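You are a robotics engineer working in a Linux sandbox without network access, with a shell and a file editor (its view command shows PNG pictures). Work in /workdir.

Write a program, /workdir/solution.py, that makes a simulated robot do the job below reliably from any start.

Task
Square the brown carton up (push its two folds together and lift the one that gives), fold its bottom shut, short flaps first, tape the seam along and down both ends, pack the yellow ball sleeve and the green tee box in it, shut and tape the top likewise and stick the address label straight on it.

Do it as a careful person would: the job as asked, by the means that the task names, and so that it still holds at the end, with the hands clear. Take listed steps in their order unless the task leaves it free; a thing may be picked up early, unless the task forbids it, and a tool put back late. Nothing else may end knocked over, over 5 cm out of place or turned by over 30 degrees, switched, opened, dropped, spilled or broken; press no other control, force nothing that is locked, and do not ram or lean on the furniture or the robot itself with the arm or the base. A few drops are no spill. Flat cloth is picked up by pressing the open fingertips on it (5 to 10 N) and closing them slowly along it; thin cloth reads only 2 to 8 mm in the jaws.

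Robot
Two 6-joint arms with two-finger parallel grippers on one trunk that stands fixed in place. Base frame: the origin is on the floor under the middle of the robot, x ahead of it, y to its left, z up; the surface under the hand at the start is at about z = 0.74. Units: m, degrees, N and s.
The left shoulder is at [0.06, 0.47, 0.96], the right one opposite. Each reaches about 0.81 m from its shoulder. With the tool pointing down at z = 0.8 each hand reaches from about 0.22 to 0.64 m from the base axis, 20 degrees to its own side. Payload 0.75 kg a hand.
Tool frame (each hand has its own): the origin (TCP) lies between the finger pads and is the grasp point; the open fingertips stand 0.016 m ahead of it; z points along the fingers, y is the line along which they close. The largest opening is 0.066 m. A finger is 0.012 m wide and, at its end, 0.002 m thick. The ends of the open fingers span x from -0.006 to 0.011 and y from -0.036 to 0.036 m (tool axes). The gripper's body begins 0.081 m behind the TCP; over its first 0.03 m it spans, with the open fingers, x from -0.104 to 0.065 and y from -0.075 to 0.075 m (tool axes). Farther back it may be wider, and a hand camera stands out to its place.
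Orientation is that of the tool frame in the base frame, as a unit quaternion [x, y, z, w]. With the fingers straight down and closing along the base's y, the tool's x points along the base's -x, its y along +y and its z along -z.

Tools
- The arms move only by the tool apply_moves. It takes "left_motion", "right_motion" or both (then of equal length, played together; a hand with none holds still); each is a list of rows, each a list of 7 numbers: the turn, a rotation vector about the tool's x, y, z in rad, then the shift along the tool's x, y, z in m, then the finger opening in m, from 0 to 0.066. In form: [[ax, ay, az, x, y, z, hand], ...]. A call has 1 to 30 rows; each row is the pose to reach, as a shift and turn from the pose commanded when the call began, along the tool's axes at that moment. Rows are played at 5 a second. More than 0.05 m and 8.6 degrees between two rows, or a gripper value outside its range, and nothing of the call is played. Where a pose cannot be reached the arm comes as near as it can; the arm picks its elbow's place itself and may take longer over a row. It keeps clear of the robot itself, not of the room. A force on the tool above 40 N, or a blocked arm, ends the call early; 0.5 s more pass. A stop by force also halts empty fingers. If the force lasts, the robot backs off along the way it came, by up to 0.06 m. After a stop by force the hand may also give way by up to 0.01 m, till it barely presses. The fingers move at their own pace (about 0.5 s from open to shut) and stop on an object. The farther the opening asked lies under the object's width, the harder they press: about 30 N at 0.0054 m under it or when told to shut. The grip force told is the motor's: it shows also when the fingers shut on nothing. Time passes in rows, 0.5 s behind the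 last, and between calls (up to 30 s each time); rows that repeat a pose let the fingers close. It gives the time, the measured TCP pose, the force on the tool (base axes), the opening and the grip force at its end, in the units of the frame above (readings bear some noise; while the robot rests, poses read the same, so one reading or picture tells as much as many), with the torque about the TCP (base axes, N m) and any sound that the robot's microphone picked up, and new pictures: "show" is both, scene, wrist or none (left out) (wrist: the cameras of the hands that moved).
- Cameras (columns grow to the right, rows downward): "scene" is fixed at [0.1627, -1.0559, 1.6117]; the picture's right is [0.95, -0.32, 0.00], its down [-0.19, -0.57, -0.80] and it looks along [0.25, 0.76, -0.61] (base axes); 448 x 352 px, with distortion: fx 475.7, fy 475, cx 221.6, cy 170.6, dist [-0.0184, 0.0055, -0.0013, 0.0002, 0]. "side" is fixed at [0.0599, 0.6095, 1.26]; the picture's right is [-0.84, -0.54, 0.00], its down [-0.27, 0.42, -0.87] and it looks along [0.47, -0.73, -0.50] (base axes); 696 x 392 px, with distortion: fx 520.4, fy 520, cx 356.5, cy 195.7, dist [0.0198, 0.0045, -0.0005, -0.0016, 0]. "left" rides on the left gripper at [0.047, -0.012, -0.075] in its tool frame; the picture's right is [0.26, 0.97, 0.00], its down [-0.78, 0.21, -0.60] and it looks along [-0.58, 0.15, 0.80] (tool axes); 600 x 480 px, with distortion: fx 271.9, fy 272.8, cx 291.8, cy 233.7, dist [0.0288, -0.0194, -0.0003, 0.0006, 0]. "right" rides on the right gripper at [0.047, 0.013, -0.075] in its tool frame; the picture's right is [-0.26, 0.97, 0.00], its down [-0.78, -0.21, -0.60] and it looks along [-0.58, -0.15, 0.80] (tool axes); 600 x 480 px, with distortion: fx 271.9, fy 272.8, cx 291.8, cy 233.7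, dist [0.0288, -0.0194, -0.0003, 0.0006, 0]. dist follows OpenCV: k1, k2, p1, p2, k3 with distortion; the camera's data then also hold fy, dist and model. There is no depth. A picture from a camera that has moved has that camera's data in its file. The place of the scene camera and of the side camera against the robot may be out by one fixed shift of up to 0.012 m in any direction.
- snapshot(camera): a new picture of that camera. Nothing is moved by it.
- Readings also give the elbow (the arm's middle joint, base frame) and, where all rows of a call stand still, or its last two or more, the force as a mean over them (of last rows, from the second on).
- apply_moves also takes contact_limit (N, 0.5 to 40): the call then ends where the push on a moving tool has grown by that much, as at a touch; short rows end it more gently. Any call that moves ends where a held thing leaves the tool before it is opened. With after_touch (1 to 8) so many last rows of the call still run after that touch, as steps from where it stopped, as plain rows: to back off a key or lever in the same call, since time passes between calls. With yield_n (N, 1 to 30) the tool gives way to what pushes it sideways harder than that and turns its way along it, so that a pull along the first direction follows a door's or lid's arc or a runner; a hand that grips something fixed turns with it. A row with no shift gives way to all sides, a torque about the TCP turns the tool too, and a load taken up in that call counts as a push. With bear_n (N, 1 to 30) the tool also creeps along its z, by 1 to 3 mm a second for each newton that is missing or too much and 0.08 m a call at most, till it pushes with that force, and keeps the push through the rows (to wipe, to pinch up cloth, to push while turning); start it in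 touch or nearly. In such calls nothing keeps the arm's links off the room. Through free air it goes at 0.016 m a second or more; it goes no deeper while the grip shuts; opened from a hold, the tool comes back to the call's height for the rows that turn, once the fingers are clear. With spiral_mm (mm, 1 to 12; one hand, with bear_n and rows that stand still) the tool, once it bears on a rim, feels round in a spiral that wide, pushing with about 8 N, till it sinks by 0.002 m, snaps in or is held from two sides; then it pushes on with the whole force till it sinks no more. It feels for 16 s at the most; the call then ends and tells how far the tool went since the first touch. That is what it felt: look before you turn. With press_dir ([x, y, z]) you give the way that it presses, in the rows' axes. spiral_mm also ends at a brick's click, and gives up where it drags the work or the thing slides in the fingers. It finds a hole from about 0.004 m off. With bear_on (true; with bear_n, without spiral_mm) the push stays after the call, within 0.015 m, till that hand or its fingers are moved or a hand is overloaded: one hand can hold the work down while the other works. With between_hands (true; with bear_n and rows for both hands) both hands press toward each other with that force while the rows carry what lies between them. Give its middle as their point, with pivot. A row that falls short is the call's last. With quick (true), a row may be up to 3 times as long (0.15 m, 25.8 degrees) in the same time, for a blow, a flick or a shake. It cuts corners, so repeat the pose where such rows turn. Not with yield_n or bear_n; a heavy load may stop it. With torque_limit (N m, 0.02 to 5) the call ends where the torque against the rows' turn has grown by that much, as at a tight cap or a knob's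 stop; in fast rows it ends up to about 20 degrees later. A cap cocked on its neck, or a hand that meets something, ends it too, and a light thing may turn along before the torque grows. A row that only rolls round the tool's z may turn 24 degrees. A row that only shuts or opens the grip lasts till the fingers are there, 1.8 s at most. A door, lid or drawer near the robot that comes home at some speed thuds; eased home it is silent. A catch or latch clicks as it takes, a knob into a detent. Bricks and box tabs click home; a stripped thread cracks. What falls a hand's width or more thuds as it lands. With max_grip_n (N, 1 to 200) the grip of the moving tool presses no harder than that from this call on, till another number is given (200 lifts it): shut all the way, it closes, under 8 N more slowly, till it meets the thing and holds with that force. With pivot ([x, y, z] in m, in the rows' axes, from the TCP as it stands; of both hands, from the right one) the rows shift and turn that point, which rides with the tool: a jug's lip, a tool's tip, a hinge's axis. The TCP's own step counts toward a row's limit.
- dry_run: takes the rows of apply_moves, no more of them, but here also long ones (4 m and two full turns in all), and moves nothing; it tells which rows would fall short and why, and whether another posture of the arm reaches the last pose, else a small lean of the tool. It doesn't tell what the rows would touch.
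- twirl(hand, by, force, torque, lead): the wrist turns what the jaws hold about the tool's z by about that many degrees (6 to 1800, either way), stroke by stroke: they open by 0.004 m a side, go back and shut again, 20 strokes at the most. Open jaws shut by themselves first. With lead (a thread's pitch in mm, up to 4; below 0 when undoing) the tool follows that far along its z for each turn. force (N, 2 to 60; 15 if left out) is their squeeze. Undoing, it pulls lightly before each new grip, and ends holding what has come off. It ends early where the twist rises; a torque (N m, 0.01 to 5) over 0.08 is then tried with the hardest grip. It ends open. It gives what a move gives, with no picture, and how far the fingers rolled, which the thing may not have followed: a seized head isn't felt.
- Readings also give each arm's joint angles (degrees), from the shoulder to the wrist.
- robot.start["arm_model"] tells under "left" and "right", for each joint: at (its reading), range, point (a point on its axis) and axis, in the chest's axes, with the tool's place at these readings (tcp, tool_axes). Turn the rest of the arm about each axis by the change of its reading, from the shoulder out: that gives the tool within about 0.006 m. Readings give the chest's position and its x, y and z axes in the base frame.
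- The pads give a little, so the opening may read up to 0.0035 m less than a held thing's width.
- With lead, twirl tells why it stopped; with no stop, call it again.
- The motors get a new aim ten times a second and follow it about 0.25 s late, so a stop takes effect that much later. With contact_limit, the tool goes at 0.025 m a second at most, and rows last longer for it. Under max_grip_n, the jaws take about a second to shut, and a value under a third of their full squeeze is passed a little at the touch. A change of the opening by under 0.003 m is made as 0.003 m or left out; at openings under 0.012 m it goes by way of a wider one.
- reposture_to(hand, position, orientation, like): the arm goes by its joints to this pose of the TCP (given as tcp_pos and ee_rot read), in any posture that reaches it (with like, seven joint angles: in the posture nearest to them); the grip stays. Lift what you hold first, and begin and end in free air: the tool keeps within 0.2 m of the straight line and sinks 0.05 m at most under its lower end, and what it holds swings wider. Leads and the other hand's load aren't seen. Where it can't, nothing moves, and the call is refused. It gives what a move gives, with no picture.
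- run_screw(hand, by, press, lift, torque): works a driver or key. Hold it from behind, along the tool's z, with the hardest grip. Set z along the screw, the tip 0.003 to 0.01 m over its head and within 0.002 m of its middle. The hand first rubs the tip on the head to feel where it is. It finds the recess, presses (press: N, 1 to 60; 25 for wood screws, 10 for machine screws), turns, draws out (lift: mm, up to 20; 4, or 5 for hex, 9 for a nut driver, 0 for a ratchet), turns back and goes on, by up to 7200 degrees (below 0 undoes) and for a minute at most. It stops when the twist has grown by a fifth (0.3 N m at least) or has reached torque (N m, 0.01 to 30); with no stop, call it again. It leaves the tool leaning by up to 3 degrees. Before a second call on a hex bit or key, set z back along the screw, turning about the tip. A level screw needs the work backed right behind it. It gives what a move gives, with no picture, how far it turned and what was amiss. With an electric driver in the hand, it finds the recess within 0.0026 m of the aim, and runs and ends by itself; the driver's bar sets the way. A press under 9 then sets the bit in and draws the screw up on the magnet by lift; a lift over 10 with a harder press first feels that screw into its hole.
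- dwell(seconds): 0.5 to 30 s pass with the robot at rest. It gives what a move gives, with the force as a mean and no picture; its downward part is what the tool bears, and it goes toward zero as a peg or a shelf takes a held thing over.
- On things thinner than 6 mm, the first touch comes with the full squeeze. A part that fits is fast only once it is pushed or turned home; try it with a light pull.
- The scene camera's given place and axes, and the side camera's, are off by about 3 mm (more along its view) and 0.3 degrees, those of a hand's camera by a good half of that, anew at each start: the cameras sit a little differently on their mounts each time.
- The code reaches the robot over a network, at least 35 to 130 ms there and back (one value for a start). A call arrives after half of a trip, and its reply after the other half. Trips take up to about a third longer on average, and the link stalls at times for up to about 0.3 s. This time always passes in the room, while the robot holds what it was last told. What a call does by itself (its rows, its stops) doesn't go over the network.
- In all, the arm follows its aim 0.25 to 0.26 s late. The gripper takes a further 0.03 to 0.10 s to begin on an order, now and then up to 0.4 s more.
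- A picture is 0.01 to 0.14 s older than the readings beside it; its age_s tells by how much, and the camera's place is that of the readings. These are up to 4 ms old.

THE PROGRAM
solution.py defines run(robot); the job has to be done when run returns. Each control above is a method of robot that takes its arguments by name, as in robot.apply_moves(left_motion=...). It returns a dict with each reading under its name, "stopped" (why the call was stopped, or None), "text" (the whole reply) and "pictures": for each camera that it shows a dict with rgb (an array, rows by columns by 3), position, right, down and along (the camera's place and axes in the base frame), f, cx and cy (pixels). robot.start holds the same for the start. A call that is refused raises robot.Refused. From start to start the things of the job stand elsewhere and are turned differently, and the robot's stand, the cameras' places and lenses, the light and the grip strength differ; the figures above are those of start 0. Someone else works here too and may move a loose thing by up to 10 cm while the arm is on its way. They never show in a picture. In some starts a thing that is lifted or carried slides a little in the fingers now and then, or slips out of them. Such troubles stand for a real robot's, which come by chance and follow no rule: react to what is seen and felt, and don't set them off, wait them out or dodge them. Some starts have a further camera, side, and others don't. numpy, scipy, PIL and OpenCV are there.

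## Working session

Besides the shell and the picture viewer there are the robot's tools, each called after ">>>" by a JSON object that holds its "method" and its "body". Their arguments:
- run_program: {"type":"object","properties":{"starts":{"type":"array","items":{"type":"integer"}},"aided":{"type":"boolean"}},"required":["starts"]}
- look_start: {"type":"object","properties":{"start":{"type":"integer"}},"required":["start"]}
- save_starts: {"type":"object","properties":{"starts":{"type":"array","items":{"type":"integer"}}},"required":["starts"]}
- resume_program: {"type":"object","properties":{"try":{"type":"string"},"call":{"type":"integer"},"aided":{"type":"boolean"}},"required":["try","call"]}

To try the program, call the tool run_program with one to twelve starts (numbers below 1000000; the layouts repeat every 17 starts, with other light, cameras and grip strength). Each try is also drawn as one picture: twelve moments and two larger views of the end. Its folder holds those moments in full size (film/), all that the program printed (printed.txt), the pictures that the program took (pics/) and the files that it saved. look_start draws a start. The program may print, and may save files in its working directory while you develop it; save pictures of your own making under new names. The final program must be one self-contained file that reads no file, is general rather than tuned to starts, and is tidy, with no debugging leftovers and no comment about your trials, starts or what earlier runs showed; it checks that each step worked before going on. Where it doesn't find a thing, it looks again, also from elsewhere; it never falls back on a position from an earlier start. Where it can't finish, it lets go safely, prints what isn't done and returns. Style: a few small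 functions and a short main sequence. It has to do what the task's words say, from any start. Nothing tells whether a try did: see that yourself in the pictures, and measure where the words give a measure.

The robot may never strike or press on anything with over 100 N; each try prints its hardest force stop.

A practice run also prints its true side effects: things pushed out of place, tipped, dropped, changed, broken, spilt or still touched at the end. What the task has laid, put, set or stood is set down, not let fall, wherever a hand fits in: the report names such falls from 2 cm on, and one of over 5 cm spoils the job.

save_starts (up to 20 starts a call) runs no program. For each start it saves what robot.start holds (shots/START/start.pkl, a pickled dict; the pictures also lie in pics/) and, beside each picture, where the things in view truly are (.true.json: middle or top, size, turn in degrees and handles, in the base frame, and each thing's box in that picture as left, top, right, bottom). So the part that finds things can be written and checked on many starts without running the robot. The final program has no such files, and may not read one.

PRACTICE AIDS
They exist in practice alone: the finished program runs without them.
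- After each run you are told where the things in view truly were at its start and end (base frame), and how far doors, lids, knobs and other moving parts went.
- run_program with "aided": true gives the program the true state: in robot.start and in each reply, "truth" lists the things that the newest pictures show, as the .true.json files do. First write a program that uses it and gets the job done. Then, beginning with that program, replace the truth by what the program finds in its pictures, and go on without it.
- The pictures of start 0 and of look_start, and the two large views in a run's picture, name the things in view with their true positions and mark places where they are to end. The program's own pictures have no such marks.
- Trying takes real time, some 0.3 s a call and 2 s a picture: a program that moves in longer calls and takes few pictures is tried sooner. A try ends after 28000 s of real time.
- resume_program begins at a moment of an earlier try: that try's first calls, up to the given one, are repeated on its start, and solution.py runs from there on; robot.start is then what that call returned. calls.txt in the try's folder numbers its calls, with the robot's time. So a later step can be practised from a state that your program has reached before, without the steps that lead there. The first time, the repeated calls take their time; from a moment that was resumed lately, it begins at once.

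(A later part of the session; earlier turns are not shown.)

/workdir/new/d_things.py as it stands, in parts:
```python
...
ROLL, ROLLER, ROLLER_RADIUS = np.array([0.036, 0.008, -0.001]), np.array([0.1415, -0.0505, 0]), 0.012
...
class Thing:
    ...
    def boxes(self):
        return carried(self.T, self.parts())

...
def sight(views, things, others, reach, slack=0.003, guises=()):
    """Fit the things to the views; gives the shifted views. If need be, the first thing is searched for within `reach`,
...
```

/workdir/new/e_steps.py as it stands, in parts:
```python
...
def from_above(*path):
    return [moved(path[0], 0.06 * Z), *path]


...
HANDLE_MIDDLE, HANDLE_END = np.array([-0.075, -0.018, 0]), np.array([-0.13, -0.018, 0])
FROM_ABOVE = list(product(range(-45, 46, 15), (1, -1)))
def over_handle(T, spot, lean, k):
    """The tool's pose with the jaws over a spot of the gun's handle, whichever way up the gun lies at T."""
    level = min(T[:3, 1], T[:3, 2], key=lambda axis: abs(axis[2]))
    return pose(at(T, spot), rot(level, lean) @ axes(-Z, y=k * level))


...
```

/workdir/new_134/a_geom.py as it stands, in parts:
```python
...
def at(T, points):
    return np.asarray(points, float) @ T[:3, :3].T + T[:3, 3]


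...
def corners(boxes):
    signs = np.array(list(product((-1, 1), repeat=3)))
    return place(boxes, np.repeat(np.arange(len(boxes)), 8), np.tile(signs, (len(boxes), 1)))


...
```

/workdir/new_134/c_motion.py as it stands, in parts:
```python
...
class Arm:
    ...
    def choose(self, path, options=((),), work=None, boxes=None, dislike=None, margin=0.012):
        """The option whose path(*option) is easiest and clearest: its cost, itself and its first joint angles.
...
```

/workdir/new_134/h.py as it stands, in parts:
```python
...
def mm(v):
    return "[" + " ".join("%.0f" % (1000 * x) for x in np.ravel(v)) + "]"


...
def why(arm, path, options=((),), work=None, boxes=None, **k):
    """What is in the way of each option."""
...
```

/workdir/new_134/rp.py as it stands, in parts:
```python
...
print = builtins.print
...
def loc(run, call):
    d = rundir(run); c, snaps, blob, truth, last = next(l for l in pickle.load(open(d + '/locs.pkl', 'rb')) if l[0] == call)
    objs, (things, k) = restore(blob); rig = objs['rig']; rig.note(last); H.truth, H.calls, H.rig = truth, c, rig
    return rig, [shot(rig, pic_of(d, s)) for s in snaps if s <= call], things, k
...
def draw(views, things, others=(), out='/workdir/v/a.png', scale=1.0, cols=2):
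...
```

```bash
cd /workdir; ./sm.sh 138 | grep -v "Beginning a step anew, as a move" | cut -c1-150; for d in runs/138_*; do grep -A1 "see tape_strip/roll_up" $d/log.txt | grep -o "^  #[0-9]*" | tr -d ' #' | paste - - | awk '{printf "%d ", $2-$1}'; echo $d; done
```

```text
--- 138_start137
== 9 shut_long carton #390 t=550 cpu=115
 #416 press l shut_long/press_flaps [0 0 10] [-0. -0. 5.]
== 20 pack ball sleeve #693 t=950 cpu=156
 #725 see fill/pack ball sleeve 0.96 d=10 [1 0 -1] [-1 0 -1] [387 73] -2 err [0 4 2] -4 tilt 0 err [-2 2 1] 0 w90 b 90 90 90 90
== 37 lay carton #1191 t=1598 cpu=218
 #1232 see label_carton label 0.95 d=7 [0 -1 1] [0 0 0] [346 -72] 86 err [-3 2 2] 1 tilt 0 err [-4 1 2] 0 w90 b - - 90 90 t 91 90 90 90
DONE #1232 t=1643 cpu=221
end w90 b - - 90 90 t 91 90 90 90
--- 138_start138
== 9 shut_long carton #373 t=529 cpu=112
 #407 press l shut_long/press_flaps [0 0 10] [ 0. -0. 4.]
== 25 shut_long carton #838 t=1124 cpu=164
 #865 press l shut_long/press_flaps [0 0 9] [ 1. -2. 6.]
== 28 put_back tape gun #901 t=1216 cpu=169
 #911 shows tape_strip/taped 0.89
== 37 lay carton #1082 t=1450 cpu=198
 #1128 see label_carton label 0.94 d=3 [1 0 0] [0 0 1] [374 -59] -90 err [-4 0 2] 0 tilt 0 err [-6 -2 2] 0 w90 b - - 90 90 t 93 90 90 90
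DONE #1128 t=1498 cpu=202
end w90 b - - 90 90 t 93 90 90 90
--- 138_start139
== 4 square carton #167 t=251 cpu=98
 #182 see square/slide carton 0.99 d=36 [0 0 0] [1 1 1] [500 -211] 106 sk 2 err [2 0 0] 0 w2
 #197 see square/slide carton 0.99 d=52 [-1 0 0] [1 1 0] [471 -166] 104 sk 2 err [2 1 0] 0 w2
== 9 shut_long carton #407 t=554 cpu=121
 #441 press l shut_long/press_flaps [0 0 10] [ 1. -2. 4.]
== 11 tape_strip tape gun #446 t=595 cpu=126
 #459 STOP tape_strip/take_gun stopped in row 7 (right hand): the held thing left the tool; the commanded pose is now the measured one
== 37 lay carton #1186 t=1516 cpu=216
 #1228 see label_carton label 1.0 d=7 [0 0 0] [0 0 1] [376 -47] -89 err [4 0 2] 0 tilt 0 err [2 1 2] 0 w90 b - - - 90 t 95 90 90 90
DONE #1228 t=1559 cpu=219
end w90 b - - - 90 t 95 90 90 90
--- 138_start140
== 9 shut_long carton #395 t=543 cpu=115
 #428 press l shut_long/press_flaps [0 0 10] [-1. 0. 6.]
== 16 put_back tape gun #620 t=829 cpu=149
 #637 shows tape_strip/taped 0.00
Beginning a step anew, as the tape has gaps.
== 26 shut_long carton #922 t=1217 cpu=175
 #950 press l shut_long/press_flaps [0 0 9] [ 2. -1. 6.]
== 32 tape_strip tape gun #1107 t=1439 cpu=204
 #1117 STOP tape_strip/take_gun stopped in row 12 (right hand): the held thing left the tool; the commanded pose is now the measured one
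 #1123 see tape/look tape gun 0.99 d=40 [0 0 0] [1 0 0] [546 -578] 5 err [6 0 0] 0 tilt 0
== 38 lay carton #1256 t=1643 cpu=216
 #1298 see label_carton label 0.99 d=5 [0 0 0] [0 0 1] [376 -48] -88 err [8 -1 2] 0 tilt 0 err [6 1 2] -1 w90 b - - - 90 t 96 90 90 90
DONE #1298 t=1686 cpu=219
end w90 b - - - 90 t 96 90 90 90
--- 138_start141
== 4 square carton #152 t=233 cpu=87
 #168 see square/slide carton 0.99 d=49 [0 0 0] [-1 0 -1] [413 -233] 86 sk 2 err [-5 0 0] 0 w2
 #215 see square/slide carton 0.99 d=40 [0 0 0] [-1 0 0] [373 -226] 93 sk 2 err [-5 0 0] 0 w2
 #238 see square/slide carton 0.94 d=36 [0 0 0] [0 0 0] [374 -231] 95 sk 2 err [-5 -1 0] 0 w2
 #280 see square/slide carton 0.88 d=36 [0 0 0] [0 0 0] [367 -227] 93 sk 2 err [-5 -1 0] 0 w2
Beginning a step anew, as the carton does not slide into place.
 #396 see square carton 0.64 0.85 d=77 [2 0 1] [-1 0 -1] [351 -205] 81 sk 78 err [-5 -2 0] 0 w78 t 5 0 0 -1
== 9 shut_long carton #525 t=669 cpu=128
 #552 press l shut_long/press_flaps [0 0 9] [ 0. -1. 5.]
== 11 tape_strip tape gun #557 t=709 cpu=133
 #586 move/play heard: thud
 #586 STOP tape/tape_strip stopped in row 5 (right hand): the held thing left the tool; the commanded pose is now the measured one
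 #594 see tape/look tape gun 0.03 0.28 0.3 0.83 0.24 0.18 0.04 0.14 0.31 d=406 [0 0 0] [0 0 0] [322 -536] 138
 r put_back/turn_over cost 1.63 (-20 [400 -480 769]) [ 3 8 88 -26 117 -30]
 #662 move/play heard: thud
 #662 STOP tape_strip/roll_up stopped in row 5 (right hand): the held thing left the tool; the commanded pose is now the measured one
 #671 see tape/look tape gun 0.01 0.93 d=465 [0 0 0] [0 0 0] [445 -521] 110
== 25 shut_long carton #1125 t=1446 cpu=199
 #1151 press l shut_long/press_flaps [0 0 9] [ 1. -2. 5.]
== 37 lay carton #1414 t=1808 cpu=237
 #1458 see label_carton label 0.99 d=6 [0 0 0] [0 1 1] [328 -143] -91 err [-5 -2 2] 0 tilt 0 err [-6 -1 2] 0 w90 t 91 90 90 90
DONE #1458 t=1852 cpu=240
end w90 t 91 90 90 90
--- 138_start142
== 3 park tee box #127 t=208 cpu=82
 l park/pick cost 1.87 (-0.5 45 180 0.02) [ 33 52 66 47 62 -107]
== 4 square carton #152 t=244 cpu=89
 #169 see square/slide carton 0.94 d=67 [-1 -1 0] [0 0 -1] [394 -232] 58 sk 2 err [-3 -2 0] 0 w2
 #213 see square/slide carton 0.98 d=68 [1 1 1] [0 -1 0] [375 -206] 77 sk 2 err [-5 -3 0] 0 w2
 #239 see square/slide carton 0.95 d=64 [0 1 0] [0 -2 1] [376 -208] 79 sk 2 err [-4 -1 0] 0 w2
 #326 see square carton 0.94 d=42 [1 0 0] [0 0 0] [371 -169] 78 sk 82 err [-4 -2 0] 0 w82
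== 9 shut_long carton #450 t=611 cpu=120
 #475 press l shut_long/press_flaps [0 0 10] [-0. 0. 5.]
== 28 put_back tape gun #959 t=1283 cpu=179
 #960 STOP put_down/travel stopped in row 16 (right hand): the held thing left the tool; the commanded pose is now the measured one
 #968 see tape_strip/look tape gun 0.0 0.66 0.69 0.19 0.98 d=333 [0 0 0] [-1 0 0] [567 -609] 138 err [-7 -8 -2] 1 tilt 90
 #989 see put_back/look tape gun 0.38 1.0 d=59 [0 0 0] [0 1 0] [566 -607] 136 err [-7 -5 -2] 1 tilt 90
 #1003 see put_back/look tape gun 0.43 0.99 d=61 [0 0 0] [0 1 0] [568 -606] 137 err [-6 -5 -2] 1 tilt 90
 #1018 see put_back/look tape gun 0.3 0.99 d=62 [0 0 0] [0 1 0] [569 -608] 137 err [-5 -7 -2] 2 tilt 90
 #1035 see put_back/look tape gun 0.99 d=57 [0 0 0] [0 1 0] [568 -604] 135 err [-6 -4 -2] 0 tilt 90
 #1051 see put_back/look tape gun 0.45 0.99 d=62 [0 0 0] [0 1 0] [568 -605] 135 err [-6 -5 -2] 1 tilt 90
 #1065 see put_back/look tape gun 0.43 1.0 d=62 [0 0 0] [0 1 0] [570 -604] 137 err [-5 -5 -2] 1 tilt 90
 #1079 see put_back/look tape gun 0.37 1.0 d=61 [0 0 0] [0 1 0] [568 -606] 136 err [-7 -6 -2] 2 tilt 90
 #1097 see put_back/look tape gun 0.98 d=58 [0 0 0] [0 1 0] [568 -603] 134 err [-7 -3 -2] 0 tilt 90
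Beginning a step anew, as the gun does not get back to its place.
 #1123 see put_back/look tape gun 0.85 1.0 d=61 [0 0 0] [0 1 0] [569 -605] 134 err [-5 -5 -2] 1 tilt 90
 #1138 see put_back/look tape gun 0.98 d=58 [0 0 0] [-1 1 0] [569 -602] 136 err [-6 -3 -2] 1 tilt 90
 #1156 see put_back/look tape gun 0.42 0.99 d=62 [0 0 0] [0 1 0] [571 -603] 135 err [-6 -5 -2] 1 tilt 90
 #1173 see put_back/look tape gun 0.92 d=57 [0 0 0] [0 1 0] [570 -599] 136 err [-8 -2 -2] 1 tilt 90
 #1189 see put_back/look tape gun 0.43 1.0 d=62 [0 0 0] [0 1 0] [572 -601] 136 err [-6 -6 -2] 1 tilt 90
 #1203 see put_back/look tape gun 0.45 1.0 d=60 [0 0 0] [0 1 0] [573 -600] 137 err [-6 -5 -2] 1 tilt 90
 #1219 see put_back/look tape gun 0.46 1.0 d=61 [0 0 0] [0 1 0] [573 -600] 137 err [-6 -5 -2] 1 tilt 90
 #1235 see put_back/look tape gun 0.36 1.0 d=60 [0 0 0] [-1 1 0] [573 -600] 137 err [-6 -5 -2] 1 tilt 90
Beginning a step anew, as the gun does not get back to its place.
 #1261 see put_back/look tape gun 0.49 0.99 d=60 [0 0 0] [0 1 0] [573 -600] 136 err [-6 -5 -2] 1 tilt 90
 #1278 see put_back/look tape gun 0.99 d=58 [0 0 0] [0 1 0] [572 -597] 136 err [-7 -3 -2] 1 tilt 90
 #1294 see put_back/look tape gun 0.31 0.99 d=63 [0 0 0] [-1 0 0] [574 -598] 136 err [-6 -6 -2] 1 tilt 90
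 #1310 see put_back/look tape gun 0.37 0.99 d=59 [0 0 0] [0 1 0] [573 -598] 136 err [-7 -7 -2] 1 tilt 90
 #1324 see put_back/look tape gun 0.35 1.0 d=60 [0 0 0] [0 1 1] [574 -597] 137 err [-7 -6 -2] 1 tilt 90
 #1342 see put_back/look tape gun 0.42 1.0 d=60 [0 0 0] [0 1 0] [575 -595] 137 err [-6 -5 -2] 1 tilt 90
 #1358 see put_back/look tape gun 0.43 1.0 d=60 [0 0 0] [0 1 0] [576 -594] 137 err [-6 -5 -2] 1 tilt 90
 #1374 see put_back/look tape gun 0.45 0.99 d=60 [0 0 0] [0 1 0] [576 -593] 136 err [-6 -5 -2] 0 tilt 90
Beginning a step anew, as the gun does not get back to its place.
 #1399 see put_back/look tape gun 0.38 0.99 d=60 [0 0 0] [0 0 0] [576 -593] 136 err [-7 -6 -2] 1 tilt 90
 #1415 see put_back/look tape gun 0.43 0.99 d=60 [0 0 0] [0 1 0] [577 -592] 137 err [-6 -5 -2] 1 tilt 90
 #1431 see put_back/look tape gun 0.44 1.0 d=61 [0 0 0] [0 1 0] [578 -591] 138 err [-5 -6 -2] 1 tilt 90
 #1447 see put_back/look tape gun 0.57 1.0 d=60 [0 0 0] [0 1 0] [576 -590] 136 err [-6 -5 -2] 1 tilt 90
 #1463 see put_back/look tape gun 0.43 1.0 d=60 [0 0 0] [0 1 0] [578 -589] 137 err [-5 -5 -2] 1 tilt 90
 #1479 see put_back/look tape gun 0.45 1.0 d=61 [0 0 0] [0 1 0] [577 -589] 135 err [-6 -5 -2] 0 tilt 90
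 #1496 see put_back/look tape gun 0.35 0.99 d=61 [0 0 0] [0 1 0] [577 -589] 137 err [-6 -6 -2] 1 tilt 90
 #1510 see put_back/look tape gun 0.46 0.99 d=60 [0 0 0] [0 1 0] [577 -588] 137 err [-6 -5 -2] 1 tilt 90
Beginning a step anew, as the gun does not get back to its place.
 #1535 see put_back/look tape gun 0.43 1.0 d=60 [0 0 0] [-1 0 0] [578 -587] 136 err [-5 -5 -2] 1 tilt 90
 #1551 see put_back/look tape gun 0.44 1.0 d=60 [0 0 0] [0 1 0] [578 -587] 137 err [-5 -5 -2] 1 tilt 90
 #1568 see put_back/look tape gun 0.39 1.0 d=60 [0 0 0] [0 1 0] [576 -588] 136 err [-7 -6 -2] 1 tilt 90
 #1584 see put_back/look tape gun 0.36 1.0 d=60 [0 0 0] [0 1 0] [576 -586] 137 err [-7 -5 -2] 1 tilt 90
 #1598 see put_back/look tape gun 0.46 0.99 d=60 [0 0 0] [0 1 0] [577 -586] 138 err [-6 -5 -2] 1 tilt 90
 #1615 see put_back/look tape gun 0.89 0.99 d=61 [0 0 0] [0 1 0] [576 -586] 136 err [-6 -5 -2] 1 tilt 90
 #1630 see put_back/look tape gun 0.41 0.99 d=61 [0 0 0] [0 1 0] [578 -586] 136 err [-6 -5 -2] 1 tilt 90
 #1646 see put_back/look tape gun 0.45 0.99 d=60 [0 0 0] [0 1 0] [578 -586] 136 err [-6 -5 -2] 0 tilt 90
Beginning a step anew, as the gun does not get back to its place.
 #1671 see put_back/look tape gun 0.43 0.99 d=61 [0 0 0] [0 1 0] [579 -586] 137 err [-6 -6 -2] 1 tilt 90
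 #1687 see put_back/look tape gun 0.41 0.99 d=60 [0 0 0] [0 0 0] [577 -586] 136 err [-7 -5 -2] 1 tilt 90
 #1701 see put_back/look tape gun 0.99 d=56 [0 0 0] [0 1 0] [575 -583] 136 err [-8 -3 -2] 0 tilt 90
 #1718 see put_back/look tape gun 0.42 1.0 d=63 [0 0 0] [0 1 0] [577 -584] 137 err [-6 -5 -2] 1 tilt 90
 #1732 see put_back/look tape gun 0.38 1.0 d=60 [0 0 0] [0 0 0] [576 -585] 137 err [-7 -5 -2] 2 tilt 90
 #1747 see put_back/look tape gun 0.46 0.99 d=60 [0 0 0] [0 1 0] [577 -584] 137 err [-6 -5 -2] 1 tilt 90
 #1763 see put_back/look tape gun 0.36 1.0 d=60 [0 0 0] [0 1 0] [576 -584] 137 err [-7 -5 -2] 1 tilt 90
 #1777 see put_back/look tape gun 0.38 1.0 d=61 [0 0 0] [0 1 0] [576 -585] 136 err [-6 -6 -2] 1 tilt 90
The tape gun is not back at its place, as the gun does not get back to its place.
== 31 tape_strip tape gun #1886 t=2282 cpu=254
 #1902 see put_back/look tape gun 0.5 0.99 d=60 [0 0 0] [0 1 0] [576 -584] 136 err [-6 -5 -2] 1 tilt 90
 #1918 see put_back/look tape gun 0.39 1.0 d=61 [0 0 0] [0 1 0] [576 -585] 137 err [-6 -6 -2] 1 tilt 90
 #1934 see put_back/look tape gun 0.41 1.0 d=59 [0 0 0] [0 0 0] [576 -584] 137 err [-6 -6 -2] 1 tilt 90
 #1950 see put_back/look tape gun 0.45 0.99 d=60 [0 0 0] [0 1 0] [576 -583] 136 err [-5 -5 -2] 1 tilt 90
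 #1967 see put_back/look tape gun 0.92 d=57 [0 0 0] [0 1 0] [574 -580] 137 err [-7 -2 -2] 1 tilt 90
 #1982 see put_back/look tape gun 0.37 0.99 d=63 [0 0 0] [-1 0 0] [574 -584] 136 err [-6 -5 -2] 2 tilt 90
 #1995 see put_back/look tape gun 0.46 0.98 d=60 [0 0 0] [0 0 0] [575 -582] 137 err [-6 -5 -2] 1 tilt 90
 #2012 see put_back/look tape gun 0.74 0.99 d=61 [0 0 0] [0 1 0] [573 -583] 136 err [-6 -5 -2] 1 tilt 90
Beginning a step anew, as the gun does not get back to its place.
 r put_back/lead cost inf None False
Beginning a step anew, as the right hand has no room for its work.
 r put_back/lead cost inf None False
Beginning a step anew, as the right hand has no room for its work.
 r put_back/lead cost inf None False
Beginning a step anew, as the right hand has no room for its work.
 r put_back/lead cost inf None False
Beginning a step anew, as the right hand has no room for its work.
 r put_back/lead cost inf None False
Beginning a step anew, as the right hand has no room for its work.
 r put_back/lead cost inf None False
FAILED #2065 <run_path>.Failed: the right hand has no room for its work

end w90 t 92 90 90 90
--- 138_start143
== 25 shut_long carton #824 t=1103 cpu=159
 #851 press l shut_long/press_flaps [0 0 10] [ 3. -2. 5.]
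== 37 lay carton #1069 t=1427 cpu=194
 #1113 see label_carton label 0.97 d=5 [0 0 0] [0 1 1] [369 -42] -87 err [-2 -3 2] -1 tilt 0 err [-3 -1 2] 0 w90 b - - - 90 t 93 90 90 90
DONE #1113 t=1474 cpu=198
end w90 b - - - 90 t 93 90 90 90
--- 138_start152
== 4 square carton #170 t=257 cpu=92
 #202 see square/slide carton 1.0 d=37 [0 0 0] [0 1 0] [422 -224] 126 sk 2 err [4 0 0] 0 w2
== 9 shut_long carton #441 t=592 cpu=119
 #473 press l shut_long/press_flaps [0 0 9] [ 3. -2. 4.]
== 21 pack tee box #780 t=1025 cpu=165
 l pack/pick cost 2.60 (1 20 180) [ 34 47 63 -12 55 42]
== 25 shut_long carton #898 t=1179 cpu=175
 #923 press l shut_long/press_flaps [0 0 10] [ 0. -2. 4.]
== 37 lay carton #1179 t=1542 cpu=215
 #1219 see label_carton label 1.0 d=6 [0 0 1] [0 0 0] [362 -37] 93 err [3 3 2] 1 tilt 0 err [3 1 2] 0 w90 b - - - 90 t 94 90 90 90
DONE #1219 t=1584 cpu=218
end w90 b - - - 90 t 94 90 90 90
6 6 6 7 runs/138_start137
6 6 6 6 runs/138_start138
6 6 6 6 runs/138_start139
6 14 9 8 6 runs/138_start140
6 1 6 6 6 6 runs/138_start141
7 6 6 runs/138_start142
8 6 7 7 runs/138_start143
6 6 6 6 runs/138_start152
```

```bash
cd /workdir; sed -n '/== 28 put_back/,/#1035/p' runs/138_start142/log.txt | cut -c1-170 | head -24; cd new; cat > /tmp/g1.py <<'EOF'
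exec(open('/workdir/new/rp.py').read())
rig, views, things, k = loc('138_start142', 1003)
g = things[0]
sight(views, things, rig.boxes(g), k['reach'], guises=k['guises'])
print(g.T.round(3), at(g.T, HANDLE_MIDDLE), at(g.T, HANDLE_END), at(g.T, ROLLER), at(g.T, ROLL))
draw(views[:2], things, rig.boxes(g), scale=0.9)
print(rig.right.choose(lambda *grip: from_above(over_handle(g.T, HANDLE_MIDDLE, *grip)), FROM_ABOVE, g, margin=0.004)[:2])
why(rig.right, lambda *grip: from_above(over_handle(g.T, HANDLE_MIDDLE, *grip)), FROM_ABOVE)
print([mm(corners([b])[[0,-1]]) for b in rig.furniture], rig.gun_place[:3,3])
EOF
python3 /tmp/g1.py; sed -n '/^class Gun/,/^def refine/p' d_things.py
```

```text
== 28 put_back tape gun #959 t=1283 cpu=179
  #960 STOP put_down/travel stopped in row 16 (right hand): the held thing left the tool; the commanded pose is now the measured one
  r put_back/put_down cost 0.17 () [ -50   22  102   45   59 -111]
Beginning a step anew, as a move ended early (stopped in row 16 (right hand): the held thing left the tool; the commanded pose is now the measured one).
  #968 see tape_strip/look tape gun 0.0 0.66 0.69 0.19 0.98 sc ri le si d=333 [0 0 -0] [-1 0 -0] [567 -609] 138  err [-7 -8 -2] 1 tilt 90
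  #972 see tape_strip/look tape gun 0.97 ri le d=2 [0 0 -0] [-0 -0 -0] [568 -608] 138  err [-6 -7 -2] 1 tilt 90
  #980 see drag/strayed tape gun 0.94 sc ri le d=2 [0 0 -0] [-0 0 0] [568 -606] 138  err [-6 -5 -2] 1 tilt 90
  r put_back/drag cost 0.17 (0.036 0 0 135) [ -15   30   73    5   76 -151]
  #982 press r put_back/drag [0 0 -1] [-2.  0. 14.]
  #989 see put_back/look tape gun 0.38 1.0 sc ri le d=59 [0 0 -0] [-0 1 0] [566 -607] 136  err [-7 -5 -2] 1 tilt 90
  #994 see drag/strayed tape gun 0.95 sc ri le d=1 [0 0 -0] [-0 0 0] [567 -606] 136  err [-6 -4 -2] 1 tilt 90
  r put_back/drag cost 0.15 (0.036 0 0 135) [ -15   30   73    5   76 -151]
  #996 press r put_back/drag [0 0 -1] [-2.  2. 16.]
  #1003 see put_back/look tape gun 0.43 0.99 sc ri le d=61 [0 0 -0] [-0 1 0] [568 -606] 137  err [-6 -5 -2] 1 tilt 90
  #1008 see drag/strayed tape gun 0.94 sc ri le d=1 [0 0 -0] [-0 0 0] [568 -606] 137  err [-6 -5 -2] 1 tilt 90
  r put_back/drag cost 0.11 (0.036 0 0 135) [ -15   30   73    5   76 -151]
  #1010 press r put_back/drag [0 0 -1] [-1.  0. 13.]
  #1018 see put_back/look tape gun 0.3 0.99 sc ri le si d=62 [-0 -0 0] [-0 1 0] [569 -608] 137  err [-5 -7 -2] 2 tilt 90
  #1024 see drag/strayed tape gun 1.0 sc ri le d=4 [0 0 -0] [-0 -0 0] [569 -605] 136  err [-5 -4 -2] 1 tilt 90
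  r put_back/drag cost 0.16 (0.036 0 0 -45) [-15  30  72   5  76  29]
  #1026 press r put_back/drag [0 0 -1] [-2.  1. 13.]
  #1035 see put_back/look tape gun 0.99 sc ri le si d=57 [-0 -0 0] [-0 1 0] [568 -604] 135  err [-6 -4 -2] 0 tilt 90
[[-0.678 -0.26  -0.687  0.568]
 [ 0.642  0.246 -0.726 -0.606]
 [ 0.358 -0.934  0.     0.787]
 [ 0.     0.     0.     1.   ]] [ 0.62339821 -0.65904388  0.77721774] [ 0.66068836 -0.69434191  0.75750751] [ 0.4850691  -0.52810459  0.88514577] [ 0.54206057 -0.5806745   0.79272349]
(np.float64(4.85557196874859), (15, -1))
   why: 6 of 14 options have postures
   why: 0.04 (30 -1) body tape gun -21 front tape gun -4
   why: 0.04 (15 -1) body tape gun -2 front tape gun -4
['[0 -2000 0 2000 2000 740]', '[-300 -600 0 190 600 830]', '[643 -621 743 886 -204 1020]'] [ 0.4620807  -0.66607861  0.769     ]
class Gun(Thing):
    """Its frame has x from the handle to the head and z up, while it lies on its plate as it should."""

    def __init__(self):
        roll = [(pose(ROLL, rot(Z, a)), np.array([0.0505, 0.0135, 0.0235])) for a in range(0, 180, 30)]
        handle = block([-0.1515, -0.0275, -0.014], [-0.027, -0.0075, 0.013])
        head = block([0.06, -0.063, -0.029], [0.154, -0.044, 0.029])
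        plate = block([-0.039, -0.045, -0.029], [0.08, 0.016, -0.025])
        tape = pose([0.099, -0.01, 0], rot(Z, -48)), np.array([0.057, 0.017, 0.027])
        super().__init__("tape gun", RUST, [handle, *roll], [head], [(RED, [handle])], [head, tape, plate], mass=0.45)

    def patches(self):
        """Face down, its plate hides all but one side of the roll."""
        whole, handle = super().patches()
        side = RUST, carried(self.T, [block([0, 0.018, -0.024], [0.07, 0.05, 0.022])])
        return [whole if self.T[2, 2] > -0.5 else side, handle]

    def guises(self):
        return [self.placed(pose(self.T[:3, 3], rot(Z, bearing(self.T[:, 0])) @ rot(Y, -pitch) @ rot(X, roll)))
                for pitch, roll in ((0, 0), (4.3, 180), (21, -90), (7, 90), (-48, -90))]


def label_feeder():
    """Its frame is that of the label on it, with x from the label's free end to its far end."""
    body, back = (block([x, -0.059, -FEEDER_HEIGHT], [0.095, 0.059, -0.001]) for x in (-0.013, 0.05))
    sides = [block([-0.013, k * 0.033, -0.04], [0.05, k * 0.059, -0.001]) for k in (1, -1)]
    return Thing("label feeder", WHITE, [(np.eye(4), LABEL / 2)], [body], [(SLATE, [back]), (SLATE, sides)])


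def refine(views, things, others, slack):
```

View /workdir/v/a.png

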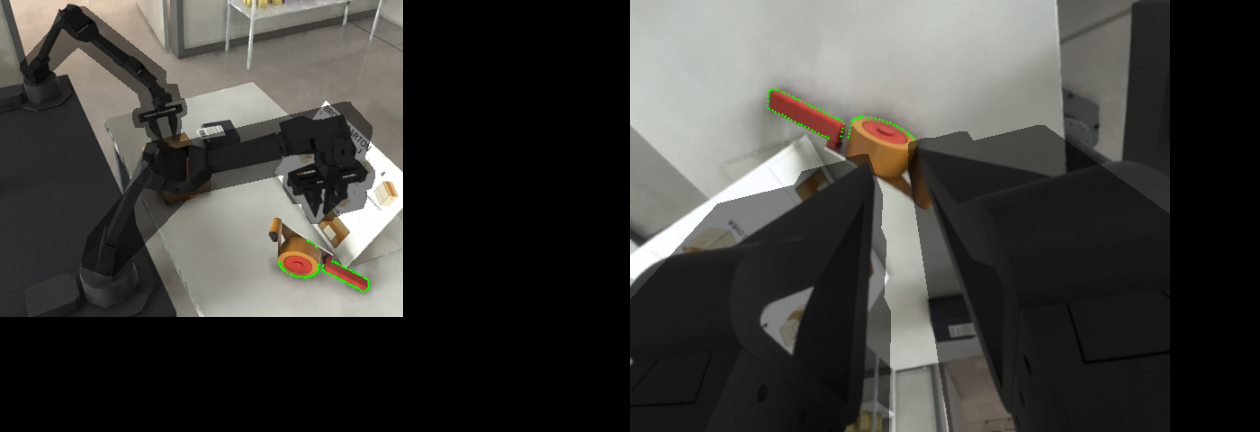

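```bash
cd /workdir/new; ls; wc -l [a-f]_*.py; sed -n '/^def put_down/,/^def square/p' e_steps.py | head -220
```

```text
a_geom.py
b_vision.py
build.sh
c_motion.py
d_things.py
e_steps.py
ed.py
f_main.py
h.py
lay.py
layouts.pkl
mk.py
mock.py
mock0.py
off.py
peek.py
pl.py
rough.pkl
rp.py
sub.py
t1.py
t10.py
t11.py
t12.py
t13.py
t14.py
t15.py
t16.py
t17.py
t18.py
t19.py
t2.py
t3.py
t4.py
t5.py
t6.py
t7.py
t8.py
t9.py
x1.py
x2.py
x3.py
   279 a_geom.py
   215 b_vision.py
   364 c_motion.py
   367 d_things.py
  1054 e_steps.py
    35 f_main.py
  2314 total
def put_down(arm, place):
    """Set down what the hand holds, and let go."""
    hand = place @ pose(inv(arm.in_hand)[:3, 3], arm.taken.T)
    hanging = TABLE - corners(carried(hand @ arm.in_hand, arm.held.parts()))[:, 2].min()
    arm.begin(lambda: [moved(hand, max(0.11, hanging + 0.04) * Z), hand], margin=0.004)
    arm.move(moved(hand, 0.012 * Z), step=0.012)
    arm.leave(place)
    arm.move(moved(hand, 0.002 * Z), step=0.003)
    arm.jaws(min(arm.width + 0.025, OPEN))
    arm.shift(0.07 * Z, step=0.015)


def withdraw(arm):
    """Put back what the hand holds, and get it clear of whatever it touches."""
    arm.push = np.zeros(3)
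    for _ in range(3):
        with suppress(Failed):
            return put_down(arm, arm.origin) if arm.held else arm.let_go(np.clip(arm.width + 0.015 * (not arm.grip), 0.035, OPEN))


def seek(rig, thing, arms):
    """Look for a thing with these hands, if need be from other sides and all over the table."""
    def look(around, reach):
        for arm in arms:
            arm.watch(thing, around + RANDOM.uniform(-25, 25))
        return rig.locate(thing, reach=(reach, reach, thing.tumble), guises=thing.guises())

    last = thing.T
    spots = sorted(grid((0.35, 0.55), np.arange(-0.65, 0.4, 0.25), last[2, 3]), key=lambda spot: distance(pose(spot), last))
    elsewhere = [(pose(spot, last[:3, :3]), 40, 0.21) for spot in spots]
    for thing.T, *how in [(last, 80, 0.15), (last, 40, 0.3), (last, 110, 0.4), *elsewhere]:
        with suppress(Failed):
            if look(*how) > 0.12:
                look(60, 0.1)
            rig.just_found = thing
            return
    thing.T = last
    raise Failed(f"the {thing.name} is lost")


def attempt(step, rig, thing, *more, arms=None):
    """Do a step on a thing; where that fails, get the hands clear, look again and begin the step anew."""
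    for _ in range(6):
        try:
            return step(rig, thing, *more)
        except Failed as why:
            print(f"Beginning a step anew, as {why}.")
        for arm in arms or rig.arms:
            withdraw(arm)
            if arm.held:
                raise Failed(f"the {arm.held.name} cannot be put down")
        seek(rig, thing, arms or rig.arms)
        for arm in arms or rig.arms:
            arm.watch(rig.carton)
    return step(rig, thing, *more)


def dragging(thing, goal, x, z, lean, toward):
    """The path of a hand whose fingertips press on a thing's top, over the spot x, z, and draw it to a pose."""
    tip = np.r_[at(thing.T, [x, 0, z])[:2], corners(thing.looks())[:, 2].max()]
    T = tool(tip, tilt(heading(toward), lean), x=-heading(toward))
    return from_above(T, goal @ inv(thing.T) @ T)


def touches(x, zs=(0,)):
    return list(product([x], zs, (0, 15, 30), range(-180, 180, 45)))


def drag(rig, thing, goal, spots, width):
    """Draw a thing toward a pose, with each of the hands on the best of its spots.

    The fingertips of a single hand draw best apart and side by side; those of two hands are shut, so that it can turn.
    Chance has a say in the choice, so that fingertips that slip are set on another way the next time."""
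    def dislike(_, z, lean, toward):
        return z + lean / 60 + RANDOM.uniform(0, 0.2) + 3 * (width > 0) * abs(heading(toward + 90) @ (goal - thing.T)[:3, 3])

    path, ends = partial(dragging, thing, goal), []
    for arm, option in [(arm, arm.begin(path, spots[arm], thing, width, dislike=dislike)) for arm in spots]:
        _, start, end = path(*option)
        ends.append(moved(end, arm.press(-7 * Z, start)))
        arm.push = arm.push + 3 * (end - start)[:3, 3] / max(distance(start, end), 0.02)
    rig.together(ends, arms=spots, step=0.01)
    thing.T = goal
    for arm in spots:
        arm.lift_off()


def brushing(rig, start, end):
    """A cost for how close the carton comes to other things on its way between two poses."""
    way = [box for s in np.linspace(0.2, 1, 5) for box in rig.carton.placed(blend(start, end, s)).boxes()]
    return lacking(gap(way, rig.furniture[1:] + rig.boxes(rig.carton)), 0.025)


def next_stop(rig, start, goal):
    """Where to draw the carton next on its way to a pose, round what is in the way."""
    direct = blend(start, goal, 0.1 / max(distance(start, goal), 0.1))
    stops = [pose(start[:3, 3] + rot(Z, a) @ (direct - start)[:3, 3], direct[:3, :3]) for a in range(-60, 61, 15)]
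    return min(stops, key=lambda stop: distance(stop, goal) / 0.05 + max(brushing(rig, start, stop), brushing(rig, goal, goal)))


def slide(rig, carton, goal, hand):
    """Bring the carton to a pose. One hand only draws it along; it takes both to turn it, as it lies flat."""
    def over_table(x):
        return touches(x, [z for z in (-0.03, 0.03, 0.08)
                           if min(at(T, [x, 0, z])[0] for T in (carton.T, stop)) > rig.near_edge + 0.015])

    goal = carton.placed(goal).T
    for _ in range(8):
        stop = next_stop(rig, carton.T, goal)
        ends = {arm: over_table(-0.14 * SIGN[arm.side]) for arm in rig.arms}
        if carton.skew < 10 and angle(carton.T, goal) > 6 and all(
                arm.choose(partial(dragging, carton, stop), ends[arm], carton)[0] < 1 for arm in ends):
            drag(rig, carton, stop, ends, 0)
        elif distance(carton.T, goal) > 0.015:
            hand.other.watch(carton)
            stop = next_stop(rig, carton.T, pose(goal[:3, 3], carton.T[:3, :3]))
            drag(rig, carton, stop, {hand: touches(0)}, OPEN)
        else:
            return
        rig.locate(carton, reach=(0.05, 0.05, 0.4))
    raise Failed("the carton does not slide into place")


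# ---------------------------------------------------------------- squaring the carton

def fold(skew):
    """Where the fold that gives is, in the frame of the wall that lies on the table."""
    return LENGTH / 2 * X + WIDTH * heading(skew)


def on_lying(carton, tip, lean, x, sway=0.0):
    """A tool pose given in the frame of the wall that lies on the table: x toward the fold that gives, y up."""
    return carton.T @ carton.wall(2) @ pose(tip, rot(Y, sway)) @ tool(np.zeros(3), rot(Z, lean) @ -Y, x=x)


def at_low_fold(carton, off, along, sway, k):
    return on_lying(carton, np.array([-LENGTH / 2 - 0.001 - off, -CARD, along]), 45, k * Z, sway)


LOW_FOLD = list(product((0, -0.015, 0.015), (0, -20, 20), (-1, 1)))


def at_high_fold(carton, skew, off=0.0):
    return on_lying(carton, fold(skew) + [0.005 + off, 0.001, 0], -38, X)


def on_upper_wall(carton, skew, side):
    along, lean = {"left": (0.16, 35), "right": (0.04, -17)}[side]
    return on_lying(carton, fold(skew) + [-along, 0.005, 0], lean, SIGN[side] * X)


LONGEST_LEVER = 0.46


def lever(carton, side):
    """The lever that a push along the flat carton has on a shoulder; a long one makes the arm give way too far."""
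    return abs(np.cross(carton.T[:3, 3] - SHOULDER[side], carton.T[:3, 0])[2])


def push_folds(rig, carton):
    """Push the two folds together and lift the one that gives, till the walls stand upright."""
    left, right = rig.arms
    first = carton.skew if carton.skew > 5 else 0

    def tips(skew, off=0.0, up=0.0):
        return moved(at_low_fold(carton, off, *spot), low + up * Z), moved(at_high_fold(carton, skew, off), high + up * Z)

    def push(force, skew, rows=2):
        right.push = force * foot @ unit(-LENGTH / 2 * X - fold(skew) - 0.05 * Y * (skew > 20))
        left.push = -right.push * [1, 1, 0] - 3 * Z
        rig.together(*[tips(skew)] * rows, step=0.005 if skew < 40 else 0.01)
        if skew < 15 and distance(left.tcp, right.tcp) < distance(*tips(skew)) - 0.03:
            raise Failed("the fingertips slid over a fold")

    spot = left.begin(lambda *spot: from_above(at_low_fold(carton, 0.012, *spot)), LOW_FOLD, carton, 0.0, margin=0.005,
                      dislike=lambda along, sway, _: 20 * abs(along) + abs(sway) / 50)
    right.begin(lambda: from_above(at_high_fold(carton, first, 0.012), at_high_fold(carton, 90)), work=carton, width=OPEN)
    foot, low = (carton.T @ carton.wall(2))[:3, :3], left.press(-4 * Z, at_low_fold(carton, 0.012, *spot))
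    high = RANDOM.uniform(-0.001, 0.0005) * Z + (-0.002 * Z if first else right.press(-4 * Z, at_high_fold(carton, 0, 0.012)))
    left.push = right.push = np.zeros(3)
    rig.together(tips(first, 0.012, 0.002), step=0.01)  # leaning fingertips would jam if they slid on the table
    rig.together(tips(first, 0, 0.002), step=0.005)
    push(0, first)
    hardest = RANDOM.uniform(17, 21) * min(1, LONGEST_LEVER / max(lever(carton, side) for side in SIDES))
    push(hardest if first < 20 else 8, first, 5)
    for skew in [first, first + 3] + [skew for skew in (10, 20, 40, 60, 75, 88) if skew > first + 6]:
        push(np.interp(skew, (20, 40, 75, 88), (hardest, 12, 10, 6)), skew)
    carton.become(carton.skewed(91))
    carton.spread = RACKING
    left.push, right.push = np.zeros(3), -2 * foot[:, 0] - 6 * Z
    rig.together(*[(left.aim, moved(right.aim, -0.003 * Z))] * 3)
    left.shift(0.015 * Z - 0.02 * foot[:, 0], step=0.005)
    with suppress(Failed):
        left.shift(0.15 * Z - 0.02 * foot[:, 0])


def overbend(rig, carton):
    """While the left hand keeps the walls up, the right one takes over and bends them on, for they spring back."""
    left, right = rig.arms

    def top(side, skew=None):
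        return on_upper_wall(carton, skew or carton.skew, side)

    left.begin(lambda: from_above(top("left")), work=carton, width=OPEN)
    if carton.skew < 75:
        raise Failed("the fold did not give")
    left.press(-10 * Z, top("left"))
    right.push = np.zeros(3)
    right.move(moved(right.aim, 0.015 * Z), moved(top("right"), 0.015 * Z), step=0.008)
    offset = right.press(-10 * Z, top("right"))
    left.lift_off()
    left.watch(carton, 100)
    for skew in (100, 110, 120, 130, 134):
        right.push = carton.T[:3, 0] - np.interp(skew, (100, 120), (10, 3)) * Z
        right.move(moved(top("right", skew), offset), step=0.01)
    right.push = np.zeros(3)
    right.move(*[moved(top("right", skew), offset) for skew in range(130, 75, -5)], step=0.01)
    carton.become(carton.skewed(80))
    right.lift_off()
```

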